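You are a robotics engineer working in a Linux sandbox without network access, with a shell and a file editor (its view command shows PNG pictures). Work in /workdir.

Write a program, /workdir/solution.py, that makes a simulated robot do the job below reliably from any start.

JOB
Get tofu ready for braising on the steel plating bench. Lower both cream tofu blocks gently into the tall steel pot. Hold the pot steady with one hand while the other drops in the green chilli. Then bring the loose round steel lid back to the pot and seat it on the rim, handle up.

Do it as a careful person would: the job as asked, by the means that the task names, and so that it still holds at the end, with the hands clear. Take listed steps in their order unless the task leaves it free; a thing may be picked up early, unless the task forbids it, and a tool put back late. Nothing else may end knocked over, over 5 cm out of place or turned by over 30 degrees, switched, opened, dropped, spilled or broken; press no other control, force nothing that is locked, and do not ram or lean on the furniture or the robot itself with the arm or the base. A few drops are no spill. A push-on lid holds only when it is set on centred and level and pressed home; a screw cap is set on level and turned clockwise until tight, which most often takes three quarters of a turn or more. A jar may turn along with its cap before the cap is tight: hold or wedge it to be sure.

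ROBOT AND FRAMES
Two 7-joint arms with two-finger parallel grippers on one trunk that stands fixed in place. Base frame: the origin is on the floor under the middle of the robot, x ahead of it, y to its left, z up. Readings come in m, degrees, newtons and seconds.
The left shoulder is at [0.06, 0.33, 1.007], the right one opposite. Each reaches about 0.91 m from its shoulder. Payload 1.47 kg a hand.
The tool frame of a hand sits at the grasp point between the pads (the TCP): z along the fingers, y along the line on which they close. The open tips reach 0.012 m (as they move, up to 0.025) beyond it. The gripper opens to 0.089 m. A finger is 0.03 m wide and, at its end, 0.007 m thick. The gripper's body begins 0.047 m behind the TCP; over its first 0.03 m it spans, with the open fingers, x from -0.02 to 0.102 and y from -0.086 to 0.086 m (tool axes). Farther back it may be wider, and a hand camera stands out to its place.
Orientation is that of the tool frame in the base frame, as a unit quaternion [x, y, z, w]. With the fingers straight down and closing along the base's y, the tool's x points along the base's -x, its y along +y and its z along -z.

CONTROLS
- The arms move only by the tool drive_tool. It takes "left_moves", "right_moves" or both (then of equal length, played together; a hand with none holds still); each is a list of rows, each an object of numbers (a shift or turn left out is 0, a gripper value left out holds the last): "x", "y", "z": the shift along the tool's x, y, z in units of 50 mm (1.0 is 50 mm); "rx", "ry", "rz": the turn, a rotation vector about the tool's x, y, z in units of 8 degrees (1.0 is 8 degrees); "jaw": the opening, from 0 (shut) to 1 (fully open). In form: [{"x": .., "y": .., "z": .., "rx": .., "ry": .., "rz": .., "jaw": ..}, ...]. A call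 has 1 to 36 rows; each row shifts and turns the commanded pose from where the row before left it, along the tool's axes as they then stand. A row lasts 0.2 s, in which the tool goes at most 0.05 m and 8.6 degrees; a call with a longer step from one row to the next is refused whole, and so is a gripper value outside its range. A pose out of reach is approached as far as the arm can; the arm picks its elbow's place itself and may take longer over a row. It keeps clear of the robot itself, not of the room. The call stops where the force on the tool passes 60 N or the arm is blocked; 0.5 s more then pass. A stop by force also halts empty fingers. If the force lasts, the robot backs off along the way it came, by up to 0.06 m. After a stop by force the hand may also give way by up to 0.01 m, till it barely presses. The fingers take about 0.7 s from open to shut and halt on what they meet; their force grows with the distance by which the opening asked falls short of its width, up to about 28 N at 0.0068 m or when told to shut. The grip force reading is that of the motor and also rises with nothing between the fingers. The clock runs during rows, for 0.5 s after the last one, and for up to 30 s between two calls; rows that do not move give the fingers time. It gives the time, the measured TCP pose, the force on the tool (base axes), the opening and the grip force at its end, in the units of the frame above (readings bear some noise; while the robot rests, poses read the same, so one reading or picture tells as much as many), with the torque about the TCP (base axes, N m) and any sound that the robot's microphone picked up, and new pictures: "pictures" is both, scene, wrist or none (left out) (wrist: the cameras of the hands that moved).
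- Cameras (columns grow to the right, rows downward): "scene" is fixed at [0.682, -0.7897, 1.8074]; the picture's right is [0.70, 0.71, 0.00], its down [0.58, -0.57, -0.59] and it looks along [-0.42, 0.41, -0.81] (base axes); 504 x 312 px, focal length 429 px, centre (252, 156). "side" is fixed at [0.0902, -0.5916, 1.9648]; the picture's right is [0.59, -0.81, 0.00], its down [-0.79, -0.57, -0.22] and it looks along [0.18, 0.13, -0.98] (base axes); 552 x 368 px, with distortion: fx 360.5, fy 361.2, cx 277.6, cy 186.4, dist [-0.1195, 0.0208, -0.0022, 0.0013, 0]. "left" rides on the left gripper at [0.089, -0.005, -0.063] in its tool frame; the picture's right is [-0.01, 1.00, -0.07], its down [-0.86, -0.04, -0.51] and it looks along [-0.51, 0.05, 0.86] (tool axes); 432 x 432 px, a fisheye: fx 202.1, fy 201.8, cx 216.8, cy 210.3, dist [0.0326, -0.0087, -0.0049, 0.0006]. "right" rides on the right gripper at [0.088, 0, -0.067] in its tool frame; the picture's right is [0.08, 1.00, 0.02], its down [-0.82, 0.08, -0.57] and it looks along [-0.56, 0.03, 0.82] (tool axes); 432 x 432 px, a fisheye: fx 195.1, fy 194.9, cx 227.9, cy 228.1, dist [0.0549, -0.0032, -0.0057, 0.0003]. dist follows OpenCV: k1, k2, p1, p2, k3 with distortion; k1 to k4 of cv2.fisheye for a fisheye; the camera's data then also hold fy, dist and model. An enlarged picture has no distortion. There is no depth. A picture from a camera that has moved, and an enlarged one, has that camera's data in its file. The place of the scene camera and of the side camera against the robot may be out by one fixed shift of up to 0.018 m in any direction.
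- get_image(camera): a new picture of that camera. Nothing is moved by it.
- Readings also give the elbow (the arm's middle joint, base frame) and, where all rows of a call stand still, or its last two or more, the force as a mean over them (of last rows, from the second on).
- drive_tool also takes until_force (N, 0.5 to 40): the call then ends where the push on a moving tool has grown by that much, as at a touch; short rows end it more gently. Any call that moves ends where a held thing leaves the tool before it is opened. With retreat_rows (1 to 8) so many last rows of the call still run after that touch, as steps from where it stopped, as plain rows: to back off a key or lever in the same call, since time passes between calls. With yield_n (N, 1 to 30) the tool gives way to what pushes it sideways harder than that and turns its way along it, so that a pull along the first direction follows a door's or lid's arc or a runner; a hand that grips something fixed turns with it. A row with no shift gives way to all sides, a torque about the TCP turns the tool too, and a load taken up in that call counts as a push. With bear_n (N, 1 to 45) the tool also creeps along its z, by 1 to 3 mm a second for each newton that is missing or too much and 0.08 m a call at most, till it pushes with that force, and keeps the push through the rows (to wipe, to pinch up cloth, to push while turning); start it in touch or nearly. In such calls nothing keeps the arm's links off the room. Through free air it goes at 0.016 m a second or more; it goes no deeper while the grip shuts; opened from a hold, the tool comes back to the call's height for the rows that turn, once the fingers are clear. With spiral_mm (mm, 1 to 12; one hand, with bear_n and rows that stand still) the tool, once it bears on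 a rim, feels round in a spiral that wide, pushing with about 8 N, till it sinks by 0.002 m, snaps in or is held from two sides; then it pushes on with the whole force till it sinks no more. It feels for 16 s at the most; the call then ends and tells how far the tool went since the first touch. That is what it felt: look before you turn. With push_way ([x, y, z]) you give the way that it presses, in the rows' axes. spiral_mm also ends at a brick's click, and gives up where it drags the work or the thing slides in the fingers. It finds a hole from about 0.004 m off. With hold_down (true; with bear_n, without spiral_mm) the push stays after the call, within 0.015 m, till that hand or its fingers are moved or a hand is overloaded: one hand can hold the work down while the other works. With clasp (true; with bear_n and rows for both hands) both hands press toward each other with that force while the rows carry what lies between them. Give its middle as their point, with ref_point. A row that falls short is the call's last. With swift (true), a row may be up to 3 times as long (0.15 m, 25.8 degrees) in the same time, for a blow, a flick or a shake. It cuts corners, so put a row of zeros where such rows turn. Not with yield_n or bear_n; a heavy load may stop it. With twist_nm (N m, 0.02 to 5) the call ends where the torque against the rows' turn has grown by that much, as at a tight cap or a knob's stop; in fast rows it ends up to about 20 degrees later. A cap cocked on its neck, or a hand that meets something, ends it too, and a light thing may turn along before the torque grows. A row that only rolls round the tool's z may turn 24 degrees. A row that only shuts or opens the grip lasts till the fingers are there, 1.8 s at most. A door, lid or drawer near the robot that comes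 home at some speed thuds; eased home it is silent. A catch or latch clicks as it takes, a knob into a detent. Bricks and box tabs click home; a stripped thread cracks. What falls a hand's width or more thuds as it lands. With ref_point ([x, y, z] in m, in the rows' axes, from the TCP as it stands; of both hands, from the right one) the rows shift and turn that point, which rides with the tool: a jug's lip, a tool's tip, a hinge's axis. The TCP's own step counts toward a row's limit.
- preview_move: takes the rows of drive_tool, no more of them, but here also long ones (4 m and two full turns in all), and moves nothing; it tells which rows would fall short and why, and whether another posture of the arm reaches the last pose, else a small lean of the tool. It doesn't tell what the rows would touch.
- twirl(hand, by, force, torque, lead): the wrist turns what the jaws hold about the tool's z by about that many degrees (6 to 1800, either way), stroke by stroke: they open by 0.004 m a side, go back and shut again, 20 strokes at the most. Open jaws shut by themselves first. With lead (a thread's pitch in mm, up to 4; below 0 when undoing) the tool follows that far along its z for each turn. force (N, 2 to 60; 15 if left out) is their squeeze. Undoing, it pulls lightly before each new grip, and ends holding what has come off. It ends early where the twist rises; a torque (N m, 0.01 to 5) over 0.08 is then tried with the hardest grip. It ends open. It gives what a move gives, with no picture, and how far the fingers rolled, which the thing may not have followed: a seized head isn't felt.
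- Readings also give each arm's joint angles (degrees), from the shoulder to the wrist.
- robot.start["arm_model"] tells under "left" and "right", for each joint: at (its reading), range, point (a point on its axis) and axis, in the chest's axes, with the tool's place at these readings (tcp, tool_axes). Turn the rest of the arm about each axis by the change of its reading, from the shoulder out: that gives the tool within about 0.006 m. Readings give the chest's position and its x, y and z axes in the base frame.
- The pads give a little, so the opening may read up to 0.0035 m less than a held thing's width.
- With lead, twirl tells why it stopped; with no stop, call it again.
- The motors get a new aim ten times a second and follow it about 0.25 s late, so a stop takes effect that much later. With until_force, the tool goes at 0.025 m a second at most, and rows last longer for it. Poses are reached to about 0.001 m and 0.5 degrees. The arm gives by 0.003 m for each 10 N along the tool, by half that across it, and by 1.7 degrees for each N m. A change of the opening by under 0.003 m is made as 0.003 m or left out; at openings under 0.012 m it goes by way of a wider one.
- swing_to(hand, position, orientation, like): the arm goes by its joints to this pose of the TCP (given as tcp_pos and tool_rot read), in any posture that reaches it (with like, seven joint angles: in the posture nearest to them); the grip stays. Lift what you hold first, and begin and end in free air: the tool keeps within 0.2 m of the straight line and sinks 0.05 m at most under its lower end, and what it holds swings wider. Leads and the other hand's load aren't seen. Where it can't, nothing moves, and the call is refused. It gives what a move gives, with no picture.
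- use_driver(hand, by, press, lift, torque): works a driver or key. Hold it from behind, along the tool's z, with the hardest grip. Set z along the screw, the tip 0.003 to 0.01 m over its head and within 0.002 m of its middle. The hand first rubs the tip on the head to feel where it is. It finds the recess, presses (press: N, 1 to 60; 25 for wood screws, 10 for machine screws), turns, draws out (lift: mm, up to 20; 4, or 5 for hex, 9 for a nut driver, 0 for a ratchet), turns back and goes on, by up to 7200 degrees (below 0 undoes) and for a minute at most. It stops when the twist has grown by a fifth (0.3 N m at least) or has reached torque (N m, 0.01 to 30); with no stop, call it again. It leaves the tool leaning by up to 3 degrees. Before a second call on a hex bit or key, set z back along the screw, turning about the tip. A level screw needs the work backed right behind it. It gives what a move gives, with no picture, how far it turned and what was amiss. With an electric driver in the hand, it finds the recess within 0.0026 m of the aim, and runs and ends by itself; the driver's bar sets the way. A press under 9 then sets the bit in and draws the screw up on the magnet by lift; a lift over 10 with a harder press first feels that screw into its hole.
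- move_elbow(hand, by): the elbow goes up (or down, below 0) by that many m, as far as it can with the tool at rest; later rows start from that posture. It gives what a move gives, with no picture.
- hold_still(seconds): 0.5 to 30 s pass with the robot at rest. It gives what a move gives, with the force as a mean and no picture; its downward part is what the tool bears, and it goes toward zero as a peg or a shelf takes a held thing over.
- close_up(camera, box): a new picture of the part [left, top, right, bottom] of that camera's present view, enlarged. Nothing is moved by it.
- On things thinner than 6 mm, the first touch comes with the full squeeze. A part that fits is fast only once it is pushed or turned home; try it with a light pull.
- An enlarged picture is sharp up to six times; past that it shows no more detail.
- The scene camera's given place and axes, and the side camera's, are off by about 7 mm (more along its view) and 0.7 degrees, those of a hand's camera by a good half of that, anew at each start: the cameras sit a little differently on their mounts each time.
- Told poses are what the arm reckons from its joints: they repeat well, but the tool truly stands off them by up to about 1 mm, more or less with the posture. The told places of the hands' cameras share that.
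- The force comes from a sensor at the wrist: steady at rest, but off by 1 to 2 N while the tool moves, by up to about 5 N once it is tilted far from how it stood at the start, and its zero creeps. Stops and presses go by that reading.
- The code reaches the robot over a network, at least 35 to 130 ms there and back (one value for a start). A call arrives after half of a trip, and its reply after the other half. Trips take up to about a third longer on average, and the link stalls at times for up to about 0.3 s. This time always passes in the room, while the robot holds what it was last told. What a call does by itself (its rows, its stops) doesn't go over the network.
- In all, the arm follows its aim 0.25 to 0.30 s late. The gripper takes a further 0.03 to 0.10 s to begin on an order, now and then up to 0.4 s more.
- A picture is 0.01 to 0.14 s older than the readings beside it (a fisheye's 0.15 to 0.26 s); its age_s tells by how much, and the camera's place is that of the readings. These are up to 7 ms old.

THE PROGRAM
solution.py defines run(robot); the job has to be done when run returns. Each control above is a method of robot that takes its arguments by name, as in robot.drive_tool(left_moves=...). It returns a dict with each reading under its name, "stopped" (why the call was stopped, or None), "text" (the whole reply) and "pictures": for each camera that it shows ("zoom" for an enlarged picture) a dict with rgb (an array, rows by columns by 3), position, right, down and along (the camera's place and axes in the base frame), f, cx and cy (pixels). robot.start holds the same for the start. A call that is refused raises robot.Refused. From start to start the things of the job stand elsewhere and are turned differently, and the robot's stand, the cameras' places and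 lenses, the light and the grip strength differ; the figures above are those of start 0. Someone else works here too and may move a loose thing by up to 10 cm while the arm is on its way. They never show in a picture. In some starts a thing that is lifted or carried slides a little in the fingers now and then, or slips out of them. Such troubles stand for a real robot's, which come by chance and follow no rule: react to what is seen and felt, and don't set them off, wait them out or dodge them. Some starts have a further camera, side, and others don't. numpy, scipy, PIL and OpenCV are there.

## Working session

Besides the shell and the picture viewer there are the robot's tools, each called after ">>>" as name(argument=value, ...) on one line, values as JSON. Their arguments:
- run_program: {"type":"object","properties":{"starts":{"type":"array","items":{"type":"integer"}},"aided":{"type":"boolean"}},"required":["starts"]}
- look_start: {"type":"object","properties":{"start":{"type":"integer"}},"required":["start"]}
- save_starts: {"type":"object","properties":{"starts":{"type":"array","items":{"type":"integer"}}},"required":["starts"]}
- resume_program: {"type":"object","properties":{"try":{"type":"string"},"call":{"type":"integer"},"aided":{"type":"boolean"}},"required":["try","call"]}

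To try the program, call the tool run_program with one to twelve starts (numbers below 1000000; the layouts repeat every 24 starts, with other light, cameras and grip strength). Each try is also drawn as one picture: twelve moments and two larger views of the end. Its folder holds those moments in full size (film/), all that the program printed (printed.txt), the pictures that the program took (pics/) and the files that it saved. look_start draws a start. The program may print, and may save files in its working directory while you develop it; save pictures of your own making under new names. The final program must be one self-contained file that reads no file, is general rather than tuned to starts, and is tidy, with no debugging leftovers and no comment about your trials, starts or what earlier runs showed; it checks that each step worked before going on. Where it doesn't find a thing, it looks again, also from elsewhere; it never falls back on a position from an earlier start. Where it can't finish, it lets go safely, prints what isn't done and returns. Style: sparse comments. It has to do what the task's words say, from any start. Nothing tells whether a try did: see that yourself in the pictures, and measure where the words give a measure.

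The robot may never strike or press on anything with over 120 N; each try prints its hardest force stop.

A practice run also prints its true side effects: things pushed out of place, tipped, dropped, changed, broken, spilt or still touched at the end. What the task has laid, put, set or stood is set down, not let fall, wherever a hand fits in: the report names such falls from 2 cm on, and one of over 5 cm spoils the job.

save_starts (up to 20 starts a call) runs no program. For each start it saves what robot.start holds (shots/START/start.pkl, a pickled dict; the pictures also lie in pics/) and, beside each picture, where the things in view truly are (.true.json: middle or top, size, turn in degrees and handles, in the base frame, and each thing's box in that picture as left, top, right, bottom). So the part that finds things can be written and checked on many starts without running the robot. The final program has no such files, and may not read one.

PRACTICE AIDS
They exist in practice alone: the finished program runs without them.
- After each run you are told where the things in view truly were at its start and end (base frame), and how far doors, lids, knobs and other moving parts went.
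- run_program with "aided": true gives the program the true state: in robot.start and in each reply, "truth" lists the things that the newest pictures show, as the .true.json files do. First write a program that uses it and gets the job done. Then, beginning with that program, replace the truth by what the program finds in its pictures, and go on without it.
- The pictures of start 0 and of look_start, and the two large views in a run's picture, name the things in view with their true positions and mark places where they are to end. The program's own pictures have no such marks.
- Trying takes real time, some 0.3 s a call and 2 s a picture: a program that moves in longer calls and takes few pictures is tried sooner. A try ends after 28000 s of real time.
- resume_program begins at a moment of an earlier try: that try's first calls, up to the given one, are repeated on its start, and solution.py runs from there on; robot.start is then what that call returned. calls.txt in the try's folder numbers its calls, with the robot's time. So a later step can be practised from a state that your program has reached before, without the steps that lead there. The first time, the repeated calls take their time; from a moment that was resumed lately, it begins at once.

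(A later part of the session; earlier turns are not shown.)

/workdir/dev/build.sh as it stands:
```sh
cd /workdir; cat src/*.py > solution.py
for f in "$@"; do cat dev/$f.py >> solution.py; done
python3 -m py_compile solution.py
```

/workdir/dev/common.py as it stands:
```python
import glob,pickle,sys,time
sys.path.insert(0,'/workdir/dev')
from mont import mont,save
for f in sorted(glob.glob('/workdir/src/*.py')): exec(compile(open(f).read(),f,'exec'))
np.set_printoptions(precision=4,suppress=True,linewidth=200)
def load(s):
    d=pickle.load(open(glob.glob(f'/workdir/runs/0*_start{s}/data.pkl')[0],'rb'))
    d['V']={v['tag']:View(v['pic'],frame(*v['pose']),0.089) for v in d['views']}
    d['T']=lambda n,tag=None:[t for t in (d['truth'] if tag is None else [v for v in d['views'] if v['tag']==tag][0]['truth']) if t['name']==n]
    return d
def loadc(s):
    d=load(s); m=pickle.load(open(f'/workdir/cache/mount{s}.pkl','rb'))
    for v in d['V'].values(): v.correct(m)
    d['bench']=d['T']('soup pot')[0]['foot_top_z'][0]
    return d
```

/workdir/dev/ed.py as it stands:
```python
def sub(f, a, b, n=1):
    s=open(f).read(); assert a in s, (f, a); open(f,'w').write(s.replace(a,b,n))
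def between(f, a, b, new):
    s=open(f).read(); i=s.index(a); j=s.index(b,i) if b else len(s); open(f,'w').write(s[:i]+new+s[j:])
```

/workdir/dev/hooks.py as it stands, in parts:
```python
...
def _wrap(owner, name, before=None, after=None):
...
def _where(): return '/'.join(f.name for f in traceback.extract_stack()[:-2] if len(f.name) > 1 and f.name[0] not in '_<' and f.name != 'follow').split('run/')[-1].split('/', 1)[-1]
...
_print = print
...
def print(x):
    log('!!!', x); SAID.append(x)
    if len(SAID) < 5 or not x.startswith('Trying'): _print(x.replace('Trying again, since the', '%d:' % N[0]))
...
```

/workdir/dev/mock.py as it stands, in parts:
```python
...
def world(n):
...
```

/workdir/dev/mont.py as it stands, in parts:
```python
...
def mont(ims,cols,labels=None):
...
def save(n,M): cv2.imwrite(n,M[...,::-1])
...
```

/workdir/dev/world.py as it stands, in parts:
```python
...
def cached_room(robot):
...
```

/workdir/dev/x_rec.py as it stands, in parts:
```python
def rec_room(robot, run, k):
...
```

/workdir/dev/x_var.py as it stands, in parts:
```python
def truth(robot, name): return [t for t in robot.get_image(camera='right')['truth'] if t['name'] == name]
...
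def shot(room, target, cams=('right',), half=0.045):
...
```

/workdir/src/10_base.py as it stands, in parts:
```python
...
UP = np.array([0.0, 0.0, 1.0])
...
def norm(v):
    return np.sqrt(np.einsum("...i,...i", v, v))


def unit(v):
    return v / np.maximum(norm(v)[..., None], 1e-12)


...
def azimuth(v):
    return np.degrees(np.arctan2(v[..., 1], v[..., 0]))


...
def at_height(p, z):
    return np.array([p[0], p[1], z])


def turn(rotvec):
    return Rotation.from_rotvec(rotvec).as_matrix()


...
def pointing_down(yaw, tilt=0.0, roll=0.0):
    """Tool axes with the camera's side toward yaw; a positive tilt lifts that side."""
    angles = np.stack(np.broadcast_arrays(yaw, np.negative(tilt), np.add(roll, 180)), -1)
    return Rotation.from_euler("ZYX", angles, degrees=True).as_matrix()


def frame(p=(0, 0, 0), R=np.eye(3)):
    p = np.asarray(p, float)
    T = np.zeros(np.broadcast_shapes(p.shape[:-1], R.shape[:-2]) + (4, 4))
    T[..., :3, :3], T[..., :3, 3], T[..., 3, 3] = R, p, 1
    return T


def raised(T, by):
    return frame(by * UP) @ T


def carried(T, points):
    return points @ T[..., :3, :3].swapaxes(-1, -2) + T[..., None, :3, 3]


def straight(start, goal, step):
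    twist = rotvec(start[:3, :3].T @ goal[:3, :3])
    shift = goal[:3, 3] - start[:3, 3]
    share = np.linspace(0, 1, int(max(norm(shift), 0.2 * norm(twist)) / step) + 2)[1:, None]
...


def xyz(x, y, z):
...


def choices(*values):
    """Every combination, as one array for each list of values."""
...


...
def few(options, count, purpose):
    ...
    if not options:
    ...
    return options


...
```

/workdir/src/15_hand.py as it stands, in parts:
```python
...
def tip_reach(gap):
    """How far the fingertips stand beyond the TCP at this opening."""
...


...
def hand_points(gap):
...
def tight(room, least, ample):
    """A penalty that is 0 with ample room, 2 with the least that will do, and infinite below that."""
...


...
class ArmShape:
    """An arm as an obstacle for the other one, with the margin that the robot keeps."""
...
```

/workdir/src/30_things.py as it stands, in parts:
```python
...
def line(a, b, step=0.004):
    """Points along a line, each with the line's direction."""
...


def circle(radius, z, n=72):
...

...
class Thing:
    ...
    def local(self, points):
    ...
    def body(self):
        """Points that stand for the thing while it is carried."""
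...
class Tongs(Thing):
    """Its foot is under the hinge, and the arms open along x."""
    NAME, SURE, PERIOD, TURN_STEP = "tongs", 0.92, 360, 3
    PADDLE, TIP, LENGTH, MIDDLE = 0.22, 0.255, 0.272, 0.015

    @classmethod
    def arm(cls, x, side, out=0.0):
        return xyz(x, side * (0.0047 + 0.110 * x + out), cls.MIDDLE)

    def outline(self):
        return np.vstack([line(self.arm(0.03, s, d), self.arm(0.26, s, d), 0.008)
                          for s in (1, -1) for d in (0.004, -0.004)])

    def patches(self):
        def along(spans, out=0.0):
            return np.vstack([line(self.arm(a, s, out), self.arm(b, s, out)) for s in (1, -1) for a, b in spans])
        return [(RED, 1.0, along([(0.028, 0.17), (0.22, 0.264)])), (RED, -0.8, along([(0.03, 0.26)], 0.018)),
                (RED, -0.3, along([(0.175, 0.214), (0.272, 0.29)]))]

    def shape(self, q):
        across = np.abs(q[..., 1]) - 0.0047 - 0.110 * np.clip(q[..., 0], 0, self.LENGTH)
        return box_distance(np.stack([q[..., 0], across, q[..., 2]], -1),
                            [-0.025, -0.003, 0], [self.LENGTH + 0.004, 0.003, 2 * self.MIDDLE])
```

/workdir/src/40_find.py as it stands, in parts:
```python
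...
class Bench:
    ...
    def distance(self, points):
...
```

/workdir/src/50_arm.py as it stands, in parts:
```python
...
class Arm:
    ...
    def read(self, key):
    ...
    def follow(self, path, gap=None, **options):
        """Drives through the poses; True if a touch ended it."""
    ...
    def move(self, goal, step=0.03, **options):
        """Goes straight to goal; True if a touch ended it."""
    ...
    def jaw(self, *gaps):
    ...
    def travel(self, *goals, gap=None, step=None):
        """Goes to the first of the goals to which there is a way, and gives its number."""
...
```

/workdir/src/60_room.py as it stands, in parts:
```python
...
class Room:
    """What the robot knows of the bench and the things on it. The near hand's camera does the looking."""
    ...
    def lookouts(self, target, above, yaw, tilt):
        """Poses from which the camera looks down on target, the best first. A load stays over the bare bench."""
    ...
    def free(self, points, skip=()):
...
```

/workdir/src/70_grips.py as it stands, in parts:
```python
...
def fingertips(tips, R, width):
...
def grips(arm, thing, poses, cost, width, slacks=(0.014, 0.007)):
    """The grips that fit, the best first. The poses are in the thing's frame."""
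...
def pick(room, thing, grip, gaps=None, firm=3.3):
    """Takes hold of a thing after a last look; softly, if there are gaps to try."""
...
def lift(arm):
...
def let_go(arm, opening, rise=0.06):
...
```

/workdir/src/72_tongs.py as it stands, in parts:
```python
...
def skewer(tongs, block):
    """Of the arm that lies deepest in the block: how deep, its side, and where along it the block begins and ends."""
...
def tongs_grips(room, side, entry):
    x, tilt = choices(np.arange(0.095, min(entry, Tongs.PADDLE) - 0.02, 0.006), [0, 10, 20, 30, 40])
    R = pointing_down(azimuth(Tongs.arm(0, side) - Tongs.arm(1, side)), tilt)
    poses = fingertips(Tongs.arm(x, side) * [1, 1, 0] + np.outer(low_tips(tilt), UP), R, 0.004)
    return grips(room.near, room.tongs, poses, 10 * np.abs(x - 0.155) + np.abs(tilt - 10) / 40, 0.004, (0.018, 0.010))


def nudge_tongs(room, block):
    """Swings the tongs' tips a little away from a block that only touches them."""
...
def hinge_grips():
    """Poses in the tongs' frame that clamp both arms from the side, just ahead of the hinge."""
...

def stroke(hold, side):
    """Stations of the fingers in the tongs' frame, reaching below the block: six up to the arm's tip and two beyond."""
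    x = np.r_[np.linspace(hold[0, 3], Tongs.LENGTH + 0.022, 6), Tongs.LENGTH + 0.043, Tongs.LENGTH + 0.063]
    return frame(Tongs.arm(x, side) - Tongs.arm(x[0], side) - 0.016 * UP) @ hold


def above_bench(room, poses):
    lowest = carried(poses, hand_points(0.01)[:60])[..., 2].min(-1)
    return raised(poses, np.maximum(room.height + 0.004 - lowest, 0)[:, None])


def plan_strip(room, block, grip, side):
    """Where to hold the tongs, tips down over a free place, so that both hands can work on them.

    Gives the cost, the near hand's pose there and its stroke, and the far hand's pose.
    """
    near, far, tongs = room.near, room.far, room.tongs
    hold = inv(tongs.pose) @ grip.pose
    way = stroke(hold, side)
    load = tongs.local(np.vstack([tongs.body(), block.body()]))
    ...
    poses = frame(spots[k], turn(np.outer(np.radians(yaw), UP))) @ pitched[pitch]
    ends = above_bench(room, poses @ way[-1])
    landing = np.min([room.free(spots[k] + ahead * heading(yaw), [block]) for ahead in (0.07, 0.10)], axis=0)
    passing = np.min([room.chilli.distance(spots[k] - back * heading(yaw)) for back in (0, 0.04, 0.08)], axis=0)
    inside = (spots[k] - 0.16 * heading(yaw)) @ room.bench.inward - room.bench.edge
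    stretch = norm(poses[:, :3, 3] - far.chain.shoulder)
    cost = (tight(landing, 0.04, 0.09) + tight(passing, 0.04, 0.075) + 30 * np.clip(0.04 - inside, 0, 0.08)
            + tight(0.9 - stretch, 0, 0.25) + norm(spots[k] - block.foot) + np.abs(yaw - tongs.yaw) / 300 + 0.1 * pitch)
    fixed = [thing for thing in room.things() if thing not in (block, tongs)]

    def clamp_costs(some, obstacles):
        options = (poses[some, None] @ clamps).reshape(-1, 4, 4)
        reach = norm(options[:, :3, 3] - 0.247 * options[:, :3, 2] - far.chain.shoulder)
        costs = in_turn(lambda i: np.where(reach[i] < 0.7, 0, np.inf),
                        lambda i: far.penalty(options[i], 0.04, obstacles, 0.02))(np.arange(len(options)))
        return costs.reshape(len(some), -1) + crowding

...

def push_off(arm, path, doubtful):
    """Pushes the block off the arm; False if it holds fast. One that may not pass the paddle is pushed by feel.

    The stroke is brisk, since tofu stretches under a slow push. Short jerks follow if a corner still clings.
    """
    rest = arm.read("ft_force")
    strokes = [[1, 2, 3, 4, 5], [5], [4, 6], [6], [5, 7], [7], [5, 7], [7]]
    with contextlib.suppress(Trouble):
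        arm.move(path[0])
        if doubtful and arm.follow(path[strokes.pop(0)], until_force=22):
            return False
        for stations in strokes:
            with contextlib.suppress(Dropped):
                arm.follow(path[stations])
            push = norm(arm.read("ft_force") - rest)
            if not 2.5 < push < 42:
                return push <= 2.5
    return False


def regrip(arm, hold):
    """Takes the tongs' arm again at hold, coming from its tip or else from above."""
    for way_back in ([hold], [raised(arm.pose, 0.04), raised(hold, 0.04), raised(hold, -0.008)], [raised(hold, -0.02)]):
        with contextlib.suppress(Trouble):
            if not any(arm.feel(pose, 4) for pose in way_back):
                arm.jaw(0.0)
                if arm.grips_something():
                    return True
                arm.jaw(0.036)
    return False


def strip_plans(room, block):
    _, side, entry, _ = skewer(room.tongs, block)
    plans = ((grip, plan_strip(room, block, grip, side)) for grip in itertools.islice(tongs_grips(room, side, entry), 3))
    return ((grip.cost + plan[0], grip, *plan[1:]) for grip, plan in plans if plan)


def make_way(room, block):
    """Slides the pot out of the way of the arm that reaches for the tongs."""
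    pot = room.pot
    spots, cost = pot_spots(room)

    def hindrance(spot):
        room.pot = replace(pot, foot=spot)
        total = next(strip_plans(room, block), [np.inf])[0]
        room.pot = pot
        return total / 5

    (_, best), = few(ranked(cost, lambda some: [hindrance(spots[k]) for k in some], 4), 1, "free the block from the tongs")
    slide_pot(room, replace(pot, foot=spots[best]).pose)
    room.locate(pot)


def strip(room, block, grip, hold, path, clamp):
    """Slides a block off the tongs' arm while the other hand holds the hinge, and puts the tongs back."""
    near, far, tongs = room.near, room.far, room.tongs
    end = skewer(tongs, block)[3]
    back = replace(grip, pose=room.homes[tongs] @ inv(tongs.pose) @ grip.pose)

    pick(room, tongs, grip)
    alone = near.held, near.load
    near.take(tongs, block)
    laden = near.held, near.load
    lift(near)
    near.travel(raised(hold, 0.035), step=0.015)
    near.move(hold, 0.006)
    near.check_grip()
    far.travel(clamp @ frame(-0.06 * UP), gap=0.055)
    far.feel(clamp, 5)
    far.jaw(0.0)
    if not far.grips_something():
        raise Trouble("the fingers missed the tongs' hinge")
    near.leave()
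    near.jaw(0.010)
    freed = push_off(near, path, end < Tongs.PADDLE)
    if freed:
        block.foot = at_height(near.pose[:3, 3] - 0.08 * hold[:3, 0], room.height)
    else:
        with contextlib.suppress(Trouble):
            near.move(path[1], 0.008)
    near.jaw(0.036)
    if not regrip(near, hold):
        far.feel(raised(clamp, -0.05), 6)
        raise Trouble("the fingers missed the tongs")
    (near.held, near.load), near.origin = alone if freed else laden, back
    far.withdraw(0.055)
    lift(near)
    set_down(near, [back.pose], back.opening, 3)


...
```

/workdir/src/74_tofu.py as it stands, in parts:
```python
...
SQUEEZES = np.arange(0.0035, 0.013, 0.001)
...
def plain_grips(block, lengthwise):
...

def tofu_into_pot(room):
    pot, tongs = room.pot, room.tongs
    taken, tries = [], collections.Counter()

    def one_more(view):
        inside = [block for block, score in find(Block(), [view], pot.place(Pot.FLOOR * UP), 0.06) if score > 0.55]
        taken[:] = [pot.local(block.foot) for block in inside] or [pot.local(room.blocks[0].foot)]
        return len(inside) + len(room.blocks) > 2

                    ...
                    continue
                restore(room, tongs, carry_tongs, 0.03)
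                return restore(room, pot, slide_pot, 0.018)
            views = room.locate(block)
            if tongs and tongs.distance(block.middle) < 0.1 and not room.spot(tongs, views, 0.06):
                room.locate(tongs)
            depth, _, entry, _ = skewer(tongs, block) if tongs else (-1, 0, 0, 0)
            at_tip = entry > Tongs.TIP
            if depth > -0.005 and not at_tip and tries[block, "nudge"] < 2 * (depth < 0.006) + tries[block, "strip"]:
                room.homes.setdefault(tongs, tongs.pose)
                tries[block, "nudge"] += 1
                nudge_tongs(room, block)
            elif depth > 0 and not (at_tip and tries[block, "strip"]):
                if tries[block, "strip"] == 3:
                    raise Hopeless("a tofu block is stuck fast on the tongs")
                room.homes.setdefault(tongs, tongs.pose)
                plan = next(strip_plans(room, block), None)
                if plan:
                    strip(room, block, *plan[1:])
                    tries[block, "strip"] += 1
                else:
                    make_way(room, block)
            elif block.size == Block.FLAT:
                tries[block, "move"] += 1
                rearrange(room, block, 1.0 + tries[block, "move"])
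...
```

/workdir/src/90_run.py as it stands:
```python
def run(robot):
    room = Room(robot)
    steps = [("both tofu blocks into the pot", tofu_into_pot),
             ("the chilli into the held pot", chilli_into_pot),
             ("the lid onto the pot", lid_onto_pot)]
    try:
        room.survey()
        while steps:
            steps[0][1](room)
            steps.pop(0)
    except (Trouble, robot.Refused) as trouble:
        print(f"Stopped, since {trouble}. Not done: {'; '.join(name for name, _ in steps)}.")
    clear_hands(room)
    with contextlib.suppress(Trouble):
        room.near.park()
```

```bash
cd /workdir
cat > dev/x_t.py <<'E'

import os
SRC = {156: '090', 167: '090', 166: '090', 163: '090', 161: '090', 147: '089', 152: '089', 157: '089', 162: '089', 160: '089'}
def ctx(robot):
    s = int(os.getcwd().split('start')[-1].split('_')[0]); run = '%s_start%d' % (SRC[s], s)
    r = pickle.load(open(f'/workdir/runs/{run}/rec.pkl', 'rb'))
    k = [i for i, x in enumerate(r['snaps']) if 'strip/pick' in x['where']][0]
    room = rec_room(robot, run, k); g = raised(r['snaps'][k]['tool'], -0.06)
    grip = min((f[2][-1] for f in r['follows']), key=lambda p: abs(p - g).sum())
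    block = room.blocks[0]; room.blocks = []
    sk = skewer(room.tongs, block); rel = inv(room.tongs.pose) @ grip; loc = room.tongs.local(block.middle)
    room.tongs = None
    return room, room.near.pose @ inv(rel), rel, sk, loc
def fmt(v): return '(' + ','.join('%.1f' % x for x in np.atleast_1d(v)) + ')'
E
cat > dev/x_a.py <<'E'

def _run(robot):
    room, T, rel, (depth, side, entry, end), loc = ctx(robot); near, far = room.near, room.far; F = [fmt(1000 * loc)]
    C = inv(T) @ far.pose; mid = (entry + end) / 2
    near.jaw(0.02); near.move(near.pose @ frame(-0.05 * UP), 0.015)
    tip = carried(T, Tongs.arm(Tongs.LENGTH, side)[None] * [1, 1, 0])[0]
    now = np.arcsin(-T[2, 0])
    T2 = frame(at_height(tip, room.height + 0.002), turn((np.radians(32) - now) * T[:3, 1])) @ frame(-tip) @ T
    def fork(z, T=T2): return T @ fingertips(Tongs.arm(mid, side) * [1, 1, 0] + z * UP, pointing_down(azimuth(Tongs.arm(0, side) - Tongs.arm(1, side))), 0.012)
    near.move(fork(0.075), 0.015, gap=0.012)
    far.move(T2 @ C, 0.006)
    c = carried(T2, loc[None])[0]; cams = ('right', 'left', 'scene')
    near.move(fork(0.045), 0.01); shot(room, c, cams, 0.075)
    rest = near.read('ft_force')
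    for z in (0.02, 0.005, -0.01, -0.02):
        with contextlib.suppress(Dropped): near.move(fork(z), 0.02)
        F.append(fmt((near.read('ft_force') - rest) @ T2[:3, :3]))
        if z in (0.005, -0.02): shot(room, c, cams, 0.075)
    with contextlib.suppress(Dropped): near.move(fork(0.06), 0.02)
    shot(room, c, cams, 0.075)
    _print(*F)
E
bash dev/build.sh hooks x_var x_rec x_t x_a
```

```text
(no output)
```

>>> resume_program(try="090_start167", call=192)

```text
start 167: the program ran to its end; ended at 391 s after 34 calls; force stops 0; side effects: tofu on the floor; tongs was pushed out of place; tongs is still touched; tongs/arm is still touched; picture: runs/091_start167/film.png
truly, at the start (base frame, m): tofu block middle [0.559, -0.263, 0.843]; soup pot middle [0.475, -0.398, 0.918], turned -41.0 degrees; tofu block middle [0.638, -0.16, 0.843]; chilli middle [0.624, -0.041, 0.838], turned -172.0 degrees; pot lid middle [0.193, -0.636, 0.848], turned 88.0 degrees
truly, at the end (base frame, m): tofu block middle [0.417, -0.382, 0.868]; soup pot middle [0.407, -0.416, 0.918], turned -41.0 degrees; tofu block middle [0.329, -0.258, 0.023]; chilli middle [0.624, -0.041, 0.838], turned -172.0 degrees; pot lid middle [0.193, -0.636, 0.848], turned 88.0 degrees; tongs middle [0.48, -0.019, 0.918], turned -45.0 degrees; side plate middle [0.715, 0.113, 0.863], turned 119.0 degrees; side plate middle [0.715, 0.113, 0.852], turned -99.0 degrees; side plate middle [0.716, 0.112, 0.841], turned 115.0 degrees; induction plate heat dial middle [0.691, -0.368, 0.865], turned to 210.0 degrees (shut 210.0, open 0.0)
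truly, parts that move: induction plate heat dial turns from 210 (shut) to 0 (open) degrees: 210 at the start, 210 to 210 on the way, 210 at the end
(169.5,-53.9,30.0) (-0.2,-0.5,1.3) (-0.5,-1.7,10.4) (-0.0,-0.3,-0.2) (0.1,-0.5,-0.0)
```

>>> resume_program(try="090_start156", call=134)

```text
start 156: the program ran to its end; ended at 281 s after 34 calls; force stops 0; side effects: tofu on the floor; tongs was pushed out of place; tongs is still touched; tongs/arm is still touched; picture: runs/092_start156/film.png
truly, at the start (base frame, m): tofu block middle [0.508, -0.411, 0.844]; soup pot middle [0.401, -0.507, 0.919], turned -47.0 degrees; tofu block middle [0.612, -0.323, 0.845]; chilli middle [0.673, -0.225, 0.839], turned -160.0 degrees; pot lid middle [0.1, -0.675, 0.849], turned -179.0 degrees
truly, at the end (base frame, m): tofu block middle [0.431, -0.49, 0.869]; soup pot middle [0.401, -0.507, 0.919], turned -47.0 degrees; tofu block middle [0.282, 0.195, 0.025]; chilli middle [0.673, -0.225, 0.839], turned -160.0 degrees; pot lid middle [0.1, -0.675, 0.849], turned -179.0 degrees; tongs middle [0.505, -0.107, 0.916], turned -50.0 degrees; side plate middle [0.751, -0.065, 0.864], turned 169.0 degrees; side plate middle [0.751, -0.065, 0.853], turned -50.0 degrees; side plate middle [0.752, -0.065, 0.842], turned 164.0 degrees; induction plate heat dial middle [0.618, -0.539, 0.866], turned to 210.0 degrees (shut 210.0, open 0.0); rice bowl middle [0.404, -0.426, 0.627], turned -127.0 degrees; sizzle board middle [0.939, -0.177, 0.937], turned 169.0 degrees; sizzle board middle [0.938, -0.177, 0.913], turned 169.0 degrees; sizzle board middle [0.938, -0.178, 0.889], turned 169.0 degrees; sizzle board middle [0.938, -0.178, 0.865], turned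 169.0 degrees; rice bowl middle [0.404, -0.427, 0.613], turned -150.0 degrees
truly, parts that move: induction plate heat dial turns from 210 (shut) to 0 (open) degrees: 210 at the start, 210 to 210 on the way, 210 at the end; microwave time dial turns from 0 (shut) to 330 (open) degrees: 0 at the start, 0 to 0 on the way, 0 at the end
(197.0,-48.6,30.0) (-1.7,-0.3,7.1) (-4.3,-4.4,28.9) (-0.1,0.2,-0.0) (-0.1,0.2,0.0)
```

```bash
cd /workdir
python3 -c "
import cv2,numpy as np
a=[cv2.imread(f'runs/{r}/strip.png') for r in ('091_start167','092_start156')]
cv2.imwrite('v/a.png',cv2.resize(np.hstack(a),None,fx=.75,fy=.75,interpolation=cv2.INTER_AREA))"
```

```text
(no output)
```

View /workdir/v/a.png

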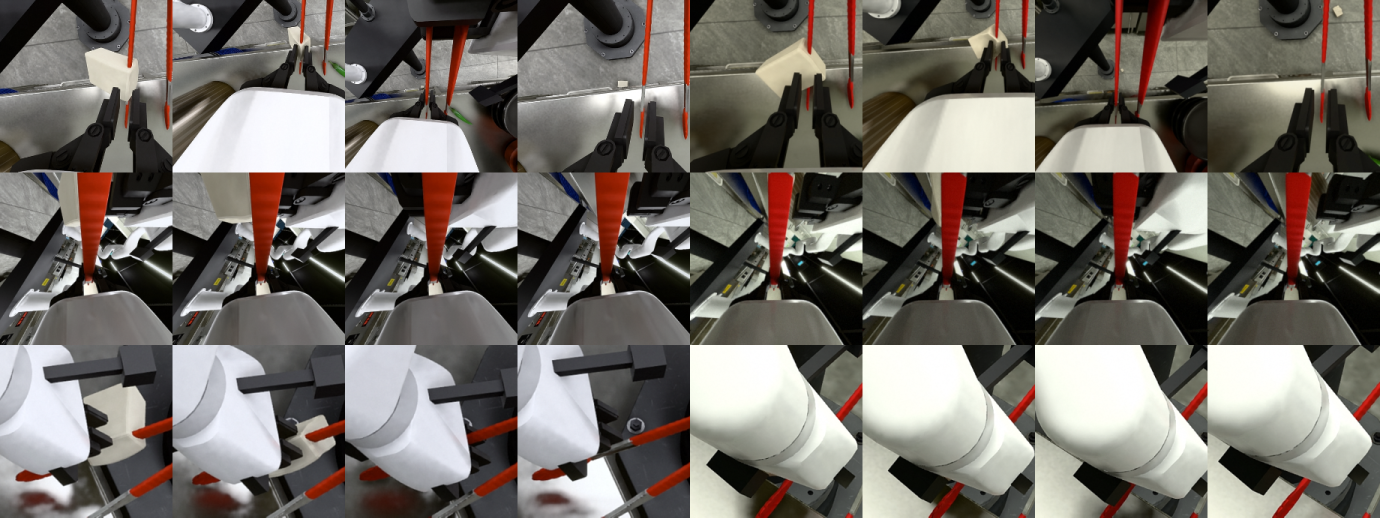

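```bash
cd /workdir; bash dev/build.sh; awk '/^class Bench/,0' src/40_find.py | head -60; cd dev; cat > t_.py <<'E'
from mock import *
ims=[]
for n in range(24):
    room=world(n); t=room.tongs
    b=min(room.blocks,key=lambda b:t.distance(b.middle)); room.blocks=[b]
    d,side,entry,end=skewer(t,b)
    if d<-.004: continue
    print(n,'d%.0f s%d %.0f-%.0f'%(1000*d,side,1000*entry,1000*end),'off %.0f'%(1000*(t.local(b.foot)[1]-Tongs.arm(t.local(b.foot)[0],side)[1])),end=' | ')
    if d<0: continue
    u,v=np.meshgrid(np.arange(-.25,.7,.004),np.arange(.42,-.16,-.004))
    I=room.bench.inward; A=np.cross(UP,I)
    P=(v+room.bench.edge)[...,None]*I+u[...,None]*A+room.height*UP
    im=np.zeros(u.shape+(3,),np.uint8); im[room.bench.room(P)>0]=160; im[v<0]=(60,30,30)
    for th,c in ((room.pot,(255,255,255)),(room.lid,(220,220,220)),(room.chilli,(0,200,0)),(b,(255,255,0)),(t,(255,0,0))): im[th.distance(P+.012*UP)<0.001]=c
    im[np.abs(norm((P-room.far.chain.shoulder)[...,:2])-.8)<.003]=(0,0,255); im[np.abs(norm((P-room.near.chain.shoulder)[...,:2])-.7)<.003]=(0,255,255)
    ims.append((n,im))
save('/workdir/v/a.png',mont([i for n,i in ims],5,[str(n) for n,i in ims]))
E
python3 t_.py
```

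```text
class Bench:
    """The top's height, its front edge, and where other things stand on it."""
    HALF, STEP, CLUTTER_HEIGHT = 0.72, 0.004, 0.13

    def __init__(self, views, pot, lid, things):
        self.height = pot.foot[2]
        self.grid = level_grid(pot.foot, self.HALF, self.STEP)
        layers, seen = seen_from_above(views, self.grid, pot)
        self.inward, self.edge = self._front_edge(layers, pot)
        behind = self.grid @ self.inward > self.edge
        busy = layers[..., BUSY]
        mirrors_pot = norm(self.grid - pot.foot) < 0.17
        plain = busy < np.percentile(busy[behind & (seen > 0.3)], 15) + np.where(mirrors_pot, 0.34, 0.19)
        plain &= layers[..., LIGHT] * (seen + 0.1) > 0.55 * seen
        known = np.min([thing.distance(self.grid) for thing in things + [pot]], axis=0) < 0.025
        known |= ndimage.binary_dilation(seen < 0.5, iterations=2) & (norm(self.grid - pot.foot) < 0.2)
        labels, _ = ndimage.label(ndimage.binary_opening(behind & (plain | known), iterations=3))
        middle = len(labels) // 2
        free = (labels == labels[middle, middle]) | (behind & (lid.distance(self.grid) < 0.02))
        holes, n = ndimage.label(~free)
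        free |= (np.bincount(holes.ravel(), minlength=n + 1) * self.STEP**2 < 0.0012)[holes]
        clutter = ndimage.binary_opening(~free & behind, iterations=4)
        self._room = self.STEP * ndimage.distance_transform_edt(free)
        self._clutter = self.STEP * (ndimage.distance_transform_edt(~clutter) - ndimage.distance_transform_edt(clutter))

    def _front_edge(self, layers, pot):
        best = (-np.inf,)
        facing = azimuth(pot.foot)
        for yaw in np.arange(facing - 80, facing + 80, 0.5):
            way = np.radians(2 * (yaw + 90))
            agree = layers[..., 0] * np.cos(way) + layers[..., 1] * np.sin(way)
            votes, bins = np.histogram((pot.foot - self.grid) @ heading(yaw), 60, (0.03, 0.39), weights=agree)
            best = max(best, (votes.max(), yaw, bins[votes.argmax()] + 0.003))
        return heading(best[1]), pot.foot @ heading(best[1]) - best[2]

    def _read(self, table, points):
        cells = np.clip(np.round((points - self.grid[0, 0]) / self.STEP).astype(int), 0, len(table) - 1)
        return table[cells[..., 0], cells[..., 1]]

    def room(self, points):
        """How far the free top reaches around each point."""
        return self._read(self._room, points)

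    def distance(self, points):
        aside, above = self._read(self._clutter, points), points[..., 2] - self.height - self.CLUTTER_HEIGHT
        return np.hypot(np.maximum(aside, 0), np.maximum(above, 0)) + np.minimum(np.maximum(aside, above), 0)

0 d11 s-1 194-230 off -26 | 1 d15 s-1 164-232 off -9 | 3 d15 s-1 194-260 off -9 | 4 d15 s-1 216-272 off 13 | 5 d12 s1 228-268 off -24 | 8 d15 s1 236-272 off -4 | 9 d-3 s-1 214-220 off -45 | 10 d-3 s-1 212-220 off -44 | 12 d14 s-1 166-212 off -22 | 13 d15 s-1 220-272 off 15 | 14 d15 s-1 208-262 off -13 | 16 d3 s-1 266-272 off 15 | 17 d14 s-1 178-232 off -22 | 18 d4 s-1 178-228 off -32 | 19 d10 s-1 232-268 off 25 | 22 d15 s-1 168-226 off -17 | 23 d4 s-1 152-202 off -30 | 
```

View /workdir/v/a.png

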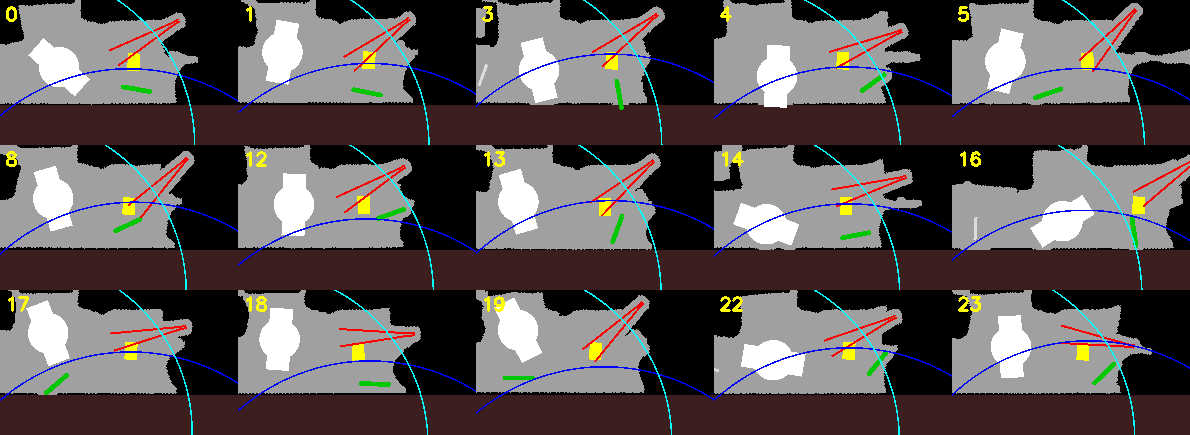

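```bash
cd /workdir; for d in runs/03[19]_* runs/040_* runs/075_* runs/089_* runs/090_*; do [ -f $d/log.txt ] && grep "left the tool" $d/log.txt | grep -v push_off | awk -v d=${d#runs/} '{print d,$3,$6,$10}' | sed 's/_into_pot//; s/_onto_pot//'; done; ls -d runs/03[19]_* runs/040_* runs/075_* runs/089_* runs/090_* | wc -l; for s in 156 167 166 161; do echo $s $(grep -m1 "strip/lift" runs/090_start$s/log.txt | cut -d' ' -f1); done;  grep -m1 "strip/lift" runs/089_start162/log.txt | cut -d' ' -f1; cat dev/x_all.py dev/world.py
```

```text
031_start18 lift/move 0.8806] g10.8/0.1
040_start0 lower/lift/move 0.938] g24.4/0.0
040_start1 pick/jaw 0.8411] g17.1/1.6
040_start10 rearrange/set_down/travel 0.9088] g43.2/0.1
040_start2 lift/move 0.8913] g16.4/0.1
040_start3 rearrange/set_down/travel 0.9464] g42.3/0.1
040_start3 rearrange/set_down/travel 0.9487] g41.6/0.1
040_start3 rearrange/set_down/travel 0.9565] g41.6/0.1
040_start8 lift/move 0.8786] g14.1/0.0
040_start8 hold_pot/locate/look/travel 1.0785] g12.5/0.0
040_start8 lift/move 0.9086] g0.0/22.7
075_start16 rearrange/set_down/travel 0.9526] g42.8/0.1
075_start3 strip/set_down/travel 1.0123] g0.0/22.6
090_start161 strip/lift/move 0.9438] g0.0/23.2
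090_start163 rearrange/lift/move 0.8958] g63.1/0.1
090_start167 rearrange/set_down/travel 0.9154] g43.2/0.1
35
156 129
167 186
166 126
161 108
161

def _run(robot):
    Room.snap = lambda s, *a: [None, None]; Room.agrees = lambda s, *a: True; Room.glance = lambda s, *a: False
    room = cached_room(robot); near, tongs = room.near, room.tongs
    block = min(room.blocks, key=lambda b: tongs.distance(b.middle)); F = []; S = {}
    def note(r, x, arm, *a, **k):
        if 'push_off' in _where(): F.append('%.0f' % norm(arm.read('ft_force')))
    def begin(arm, path): S.update(back=unit((path[0] - path[1])[:3, 3]), end=path[-1, :3, 3]); F.append('t%.0f' % np.degrees(np.arcsin(path[0, 2, 0])))
    _wrap(Arm, 'follow', None, note); _wrap(globals(), 'push_off', begin)
    try: strip(room, block, tongs.pose)
    except Trouble as e: F.append(str(e))
    t = min(truth(robot, 'tofu block'), key=lambda t: norm(np.array(t['centre']) - block.foot)); c = np.array(t['centre'])
    near.travel(*few(room.lookouts(c, 0.3, 0, 15), 9, '')[::2])
    t = min(truth(robot, 'tofu block'), key=lambda t: norm(np.array(t['centre']) - block.foot))
    c = np.array(t['centre']); k = np.array(t['corners']); d = c - S['end']; h = -unit(S['back'] * [1, 1, 0])
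    _print(' '.join(F), 'landed %.3f %.3f' % (d @ h, d @ np.cross(UP, h)), 'sides', (1000 * norm(k - np.roll(k, 1, 0))).round(), 'top %.3f' % (t['top_z'] - room.height))
    shot(room, c, (near.name,), half=0.065)

import pickle, os
START = int(os.getcwd().split('start')[-1])
def cached_room(robot):
    w = pickle.load(open(f'/workdir/cache/world{START % 24}.pkl', 'rb')); room = Room(robot)
    room.pot, room.lid, room.chilli, room.tongs = Pot(**w['pot']), Lid(**w['lid']), Chilli(**w['chilli']), Tongs(**w['tongs'])
    room.blocks = [Block(**b) for b in w['blocks'][:2]]; room.bench = Bench.__new__(Bench); vars(room.bench).update(w['bench'])
    room.height = room.bench.height = next((t['centre'][2] - 0.09 for t in robot.start['truth'] if t['name'] == 'soup pot'), room.bench.height)
    for t in room.things()[1:]: t.foot = at_height(t.foot, room.height)
    room.near, room.far = sorted((room.near, room.far), key=lambda a: norm(a.chain.shoulder - room.pot.foot))
    room.far.park(); any(room.near.swing(p) for p in room.lookouts(room.blocks[0].foot, 0.46, 0, 15))
    return room
```

```bash
cd /workdir; mkdir -p bak; cat src/*.py > bak/v090.py; cd dev; cat > e_.py <<'E'
from ed import *
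S='/workdir/src/'; T=S+'72_tongs.py'
between(T,'def stroke(','def above_bench','''def stroke(hold, side, entry, end):
    """Stations of the fingers astride the arm, in the tongs' frame: two to get ready, five of the push and two beyond.

    A block on the paddle is pushed off the tip. One on the shaft can't pass the paddle and is pushed down instead.
    """
    start = carried(hold, tip_reach(0.004) * UP[None])[0, 0] - 0.002
    if end < Tongs.PADDLE:
        x, z, tilt = np.r_[start, [(entry + end) / 2] * 8], np.r_[0.045, np.linspace(0.045, -0.012, 6), -0.017, -0.022], 0
    else:
        x, z, tilt = np.r_[start, np.linspace(start, Tongs.LENGTH + 0.018, 6), Tongs.LENGTH + np.array([0.039, 0.059])], -0.010, 10
    R = pointing_down(azimuth(Tongs.arm(0, side) - Tongs.arm(1, side)), tilt)
    return fingertips(xyz(x, Tongs.arm(x, side)[:, 1], z), R, 0.01)


''')
between(T,'def plan_strip(','    fixed = [thing for','''def work_poses(room, block, side, on_shaft):
    """Poses of the tongs, tips down over the bench with room for the block to land, and what each costs."""
    tongs = room.tongs
    pitched = frame(R=turn(np.outer(np.radians([32, 38] if on_shaft else [16, 22]), [0, 1, 0])))
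    pitched = pitched @ frame(-Tongs.arm(Tongs.LENGTH, side) * [1, 1, 0])
    lowest = carried(pitched, tongs.local(block.body()))[..., 2].min(1)
    pitched[:, 2, 3] += 0.002 if on_shaft else np.maximum(0.010, 0.003 - lowest)
    spots = room.spots(block.foot, 0.35, 0.03, [block, tongs])
    k, yaw, pitch = choices(np.arange(len(spots)), tongs.yaw + np.arange(-150, 151, 15), [0, 1])
    stands = frame(spots[k], turn(np.outer(np.radians(yaw), UP)))
    poses = stands @ pitched[pitch]
    below = carried(pitched[0], tongs.local(block.foot)[None]) * [1, 1, 0]
    places = below - xyz([0.01, 0.05], 0, 0) if on_shaft else xyz([0.07, 0.10], 0, 0)
    landing = room.free(carried(stands, places), [block, tongs]).min(1)
    returning = tongs.distance(carried(stands, places)).min(1)
    passing = room.chilli.distance(carried(stands, xyz([0, -0.04, -0.08], 0, 0))).min(1)
    inside = carried(poses, xyz([0.12], 0, 0))[:, 0] @ room.bench.inward - room.bench.edge
    stretch = norm(poses[:, :3, 3] - room.far.chain.shoulder)
    return poses, (tight(landing, 0.04, 0.09) + tight(returning, 0.04, 0.07) + tight(passing, 0.04, 0.075)
                   + 80 * np.clip(0.05 - inside, 0, 0.08) + tight(0.9 - stretch, 0, 0.25)
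                   + norm(spots[k] - block.foot) + np.abs(yaw - tongs.yaw) / 300 + 0.1 * pitch)


def plan_strip(room, block, grip):
    """Where both hands can work on the tongs: the cost, the near hand's pose there and its stroke, and the far hand's pose."""
    near, far, tongs = room.near, room.far, room.tongs
    _, side, entry, end = skewer(tongs, block)
    hold = inv(tongs.pose) @ grip.pose
    way = stroke(hold, side, entry, end)
    load = tongs.local(np.vstack([tongs.body(), block.body()]))
    clamps = hinge_grips()
    apart = np.min([ArmShape(pose, 0.02, []).distance(carried(clamps, hand_points(0.04)))
                    for pose in (hold, way[0], way[-1])], (0, 2))
    clamps, crowding = clamps[apart > 0.002], tight(apart[apart > 0.002], 0.002, 0.02)
    poses, cost = work_poses(room, block, side, end < Tongs.PADDLE)
    ends = above_bench(room, poses @ way[-1])
''')
sub(T,'plan_strip(room, block, grip, side)) for grip','plan_strip(room, block, grip)) for grip')
sub(T,'min(entry, Tongs.PADDLE) - 0.02, 0.006)','min(entry - 0.02, 0.2), 0.006)')
between(T,'def push_off(','def regrip','''def push_off(arm, path):
    """Pushes the block off the arm; False if it holds fast.

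    The stroke is brisk, since tofu stretches under a slow push. Short jerks follow if a corner still clings.
    """
    def push():
        return (rest - arm.read("ft_force")) @ along

    along = unit((path[-1] - path[1])[:3, 3])
    arm.follow(np.concatenate([straight(arm.pose, path[0], 0.015), straight(path[0], path[1], 0.015)]))
    rest = arm.read("ft_force")
    with contextlib.suppress(Trouble):
        for stations in [2, 3, 4, 5, 6], [6], [5, 7], [7], [6, 8], [8], [6, 8], [8]:
            with contextlib.suppress(Dropped):
                arm.follow(path[stations])
            if push() < 2:
                return True
            if push() > 42:
                break
    for pose in straight(arm.pose, path[1], 0.008):
        if push() > 1:
            with contextlib.suppress(Trouble):
                arm.move(pose)
    return False


''')
sub(T,'''    end = skewer(tongs, block)[3]
''','')
between(T,'    freed = push_off(near','    near.jaw(0.036)\n    if not regrip','''    freed = push_off(near, path)
    if freed:
        block.foot = at_height(near.pose[:3, 3] + 0.08 * unit((path[-1] - path[1])[:3, 3]), room.height)
''')
F=S+'74_tofu.py'
between(F,'            if depth > -0.005 and not at_tip','                if tries[block, "strip"] == 3','''            caught = depth > 0 and not tries[block, "strip"] if at_tip else depth > -0.005
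            if caught:
                room.homes.setdefault(tongs, tongs.pose)
            if caught and depth < 0.006 and not at_tip and tries[block, "nudge"] <= tries[block, "strip"]:
                nudge_tongs(room, block)
                tries[block, "nudge"] += 1
            elif caught:
''')
sub(F,'''                room.homes.setdefault(tongs, tongs.pose)
                plan =''','                plan =')
sub(S+'30_things.py','PADDLE, TIP, LENGTH, MIDDLE = 0.22,','PADDLE, TIP, LENGTH, MIDDLE = 0.24,')
E
python3 e_.py; cd ..; bash dev/build.sh; cd dev; cat > t_pl.py <<'E'
from mock import *
if len(sys.argv)>1: Tongs.PADDLE=float(sys.argv[1])
ims=[]
for n in (0,1,12,17,18,22,23,3,4,5,8,13,14,19):
    room=world(n); t=room.tongs
    b=min(room.blocks,key=lambda b:t.distance(b.middle)); room.blocks=[b]; t0=time.time()
    plans=list(common.strip_plans(room,b))
    print(n,' '.join('%.1f(%.0f)'%(p[0],100*(carried(p[2]@inv(p[1].pose)@t.pose,xyz([.12],0,0))[0]@room.bench.inward-room.bench.edge)) for p in plans),'%ds'%(time.time()-t0),end=' | ')
    u,v=np.meshgrid(np.arange(-.25,.7,.004),np.arange(.42,-.2,-.004))
    I=room.bench.inward; A=np.cross(UP,I)
    P=(v+room.bench.edge)[...,None]*I+u[...,None]*A+room.height*UP
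    im=np.zeros(u.shape+(3,),np.uint8); im[room.bench.room(P)>0]=160; im[v<0]=(60,30,30)
    for th,c in ((room.pot,(255,255,255)),(room.chilli,(0,200,0)),(b,(255,255,0)),(t,(255,0,0))): im[th.distance(P+.012*UP)<0.001]=c
    px=lambda p:(int((p@A+.25)/.004),int((.42-(p@I-room.bench.edge))/.004))
    if plans:
        _,g,hold,path,clamp=plans[0]; T=hold@inv(g.pose)@t.pose
        for s in (1,-1): cv2.line(im,*[px(p) for p in carried(T,Tongs.arm(np.array([0,.272]),s))],(255,0,255),2)
        cv2.circle(im,px(carried(T,t.local(b.foot)[None])[0]),6,(255,160,0),-1)
        for p,c in ((clamp,(0,0,255)),(hold,(0,255,255))): cv2.line(im,px(p[:3,3]),px(p[:3,3]-.24*p[:3,2]),c,1)
    ims.append((n,im))
save('/workdir/v/a.png',mont([i for n,i in ims],5,[str(n) for n,i in ims]))
E
python3 t_pl.py
```

```text
0 2.9(8) 3.0(8) 3.1(8) 1s | 1 3.3(10) 4.1(7) 3.4(12) 1s | 12 6.3(10) 6.1(11) 6.2(11) 2s | 17 1.5(9) 1.5(9) 1.7(9) 2s | 18 1.8(11) 1.8(11) 1.8(11) 1s | 22 4.2(8) 5.4(8) 4.4(8) 1s | 23  1s | 3 7.0(3) 5.9(3) 8.3(3) 1s | 4 4.9(4) 4.8(4) 3.5(9) 1s | 5 2.2(4) 2.2(4) 2.3(4) 1s | 8 6.0(4) 5.7(4) 5.7(4) 1s | 13 3.6(5) 2.6(5) 2.8(5) 1s | 14 2.9(12) 6.0(16) 5.9(2) 1s | 19 9.1(5) 4.8(5) 10.3(4) 2s | 
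```

View /workdir/v/a.png

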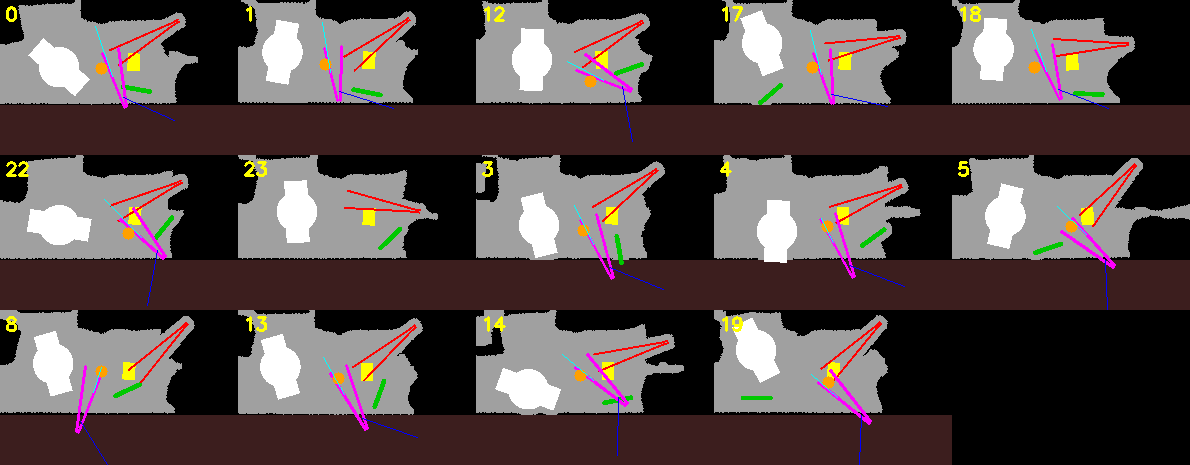

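```bash
cd /workdir/dev; cat > e_.py <<'E'
from ed import *
S='/workdir/src/'; T=S+'72_tongs.py'
between(T,'def work_poses(','    pitched = pitched @ frame','''def work_poses(room, block):
    """Poses of the tongs, tips down over the bench with room for the block to land, and what each costs."""
    tongs = room.tongs
    _, side, entry, end = skewer(tongs, block)
    on_shaft = end < Tongs.PADDLE
    slope = np.arcsin(0.039 / (Tongs.LENGTH - (entry + end) / 2)) if on_shaft else 0.28
    pitched = frame(R=turn(np.outer(np.clip(slope, 0.28, 0.7) + np.array([0, 0.1]), [0, 1, 0])))
''')
sub(T,'''    landing = room.free(carried(stands, places), [block, tongs]).min(1)
    returning = tongs.distance(carried(stands, places)).min(1)
''','''    landing = room.free(carried(stands, places), [block]).min(1)
''')
between(T,'    return poses, (tight(landing','def plan_strip','''    return poses, (tight(landing, 0.04, 0.09) + tight(passing, 0.04, 0.075) + 80 * np.clip(0.05 - inside, 0, 0.08)
                   + tight(0.9 - stretch, 0, 0.25) + norm(spots[k] - block.foot) + np.abs(yaw - tongs.yaw) / 300 + 0.1 * pitch)


''')
sub(T,'work_poses(room, block, side, end < Tongs.PADDLE)','work_poses(room, block)')
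sub(T,'slope = np.arcsin(0.039 / (Tongs.LENGTH - (entry + end) / 2)) if','slope = 0.041 / (Tongs.LENGTH - (entry + end) / 2) if')
between(T,'def strip_plans','def make_way','''def best_strip(room, block):
    _, side, entry, _ = skewer(room.tongs, block)
    plans = [(grip, plan_strip(room, block, grip)) for grip in itertools.islice(tongs_grips(room, side, entry), 3)]
    return min(((grip.cost + plan[0], grip, *plan[1:]) for grip, plan in plans if plan), key=lambda plan: plan[0], default=None)


''')
sub(T,'''        total = next(strip_plans(room, block), [np.inf])[0]
        room.pot = pot
        return total / 5
''','''        plan = best_strip(room, block)
        room.pot = pot
        return plan[0] / 10 if plan else np.inf
''')
sub(S+'74_tofu.py','next(strip_plans(room, block), None)','best_strip(room, block)')
sub('t_pl.py','plans=list(common.strip_plans(room,b))','plans=list(filter(None,[common.best_strip(room,b)]))')
E
python3 e_.py; cd ..; bash dev/build.sh; cd dev; python3 t_pl.py; cat > x_all.py <<'E'

def _run(robot):
    Room.snap = lambda s, *a: [None, None]; Room.agrees = lambda s, *a: True; Room.glance = lambda s, *a: False
    room = cached_room(robot); near, tongs = room.near, room.tongs
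    block, first = sorted(room.blocks, key=lambda b: tongs.distance(b.middle)); F = []; S = {}
    g = next(heapq.merge(*[grips(near, first, *plain_grips(first, w)) for w in (0, 1)], key=lambda g: g.cost))
    pick(room, first, g, g.width - SQUEEZES[3:]); lift(near)
    near.travel(*[frame(room.pot.rim + 0.07 * UP, pointing_down(y, 10)) for y in azimuth(near.pose[:3, 0]) * np.array([1, .5, 0])]); let_go(near, g.opening); room.blocks = [block]
    def note(r, x, room, *a, **k):
        if 'push_off' in _where(): F.append('%.0f' % norm(near.read('ft_force')))
    def begin(arm, path): S.update(ahead=unit(-path[0, :3, 0] * [1, 1, 0]), end=path[6, :3, 3]); F.append('t%.0f' % np.degrees(np.arcsin(path[0, 2, 0])))
    _wrap(Room, 'call', None, note); _wrap(globals(), 'push_off', begin)
    room.homes[tongs] = tongs.pose
    try: strip(room, block, *best_strip(room, block)[1:])
    except Trouble as e: F.append(str(e))
    near.travel(*few(room.lookouts(block.foot, 0.3, 0, 15), 9, '')[::2])
    t = min(truth(robot, 'tofu block'), key=lambda t: norm(np.array(t['centre']) - block.foot))
    c = np.array(t['centre']); k = np.array(t['corners']); d = c - S['end']; h = S['ahead']
    _print(' '.join(F), 'landed %.3f %.3f' % (d @ h, d @ np.cross(UP, h)), 'sides', (1000 * norm(k - np.roll(k, 1, 0))).round(), 'top %.3f' % (t['top_z'] - room.height))
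    shot(room, c, (near.name,), half=0.065)
E
cd ..; bash dev/build.sh hooks world x_var x_all; cat dev/strips.py
```

```text
0 3.3(9) 1s | 1 3.3(10) 1s | 12 5.9(10) 2s | 17 1.4(9) 1s | 18 1.7(11) 1s | 22 4.1(8) 1s | 23  1s | 3 6.2(3) 1s | 4 3.9(9) 1s | 5 2.3(4) 1s | 8 5.7(4) 1s | 13 2.6(5) 1s | 14 2.9(11) 1s | 19 5.2(5) 2s | import cv2,numpy as np,glob,sys
L=[cv2.imread(f) for n in sys.argv[1:] for f in sorted(glob.glob(f'/workdir/runs/{n}_*/strip.png'))]
print([f.split('/')[-2] for n in sys.argv[1:] for f in sorted(glob.glob(f'/workdir/runs/{n}_*/strip.png'))])
w=max(i.shape[1] for i in L)
cv2.imwrite('/workdir/v/a.png',np.vstack([np.pad(i,((0,0),(0,w-i.shape[1]),(0,0))) for i in L]))
```

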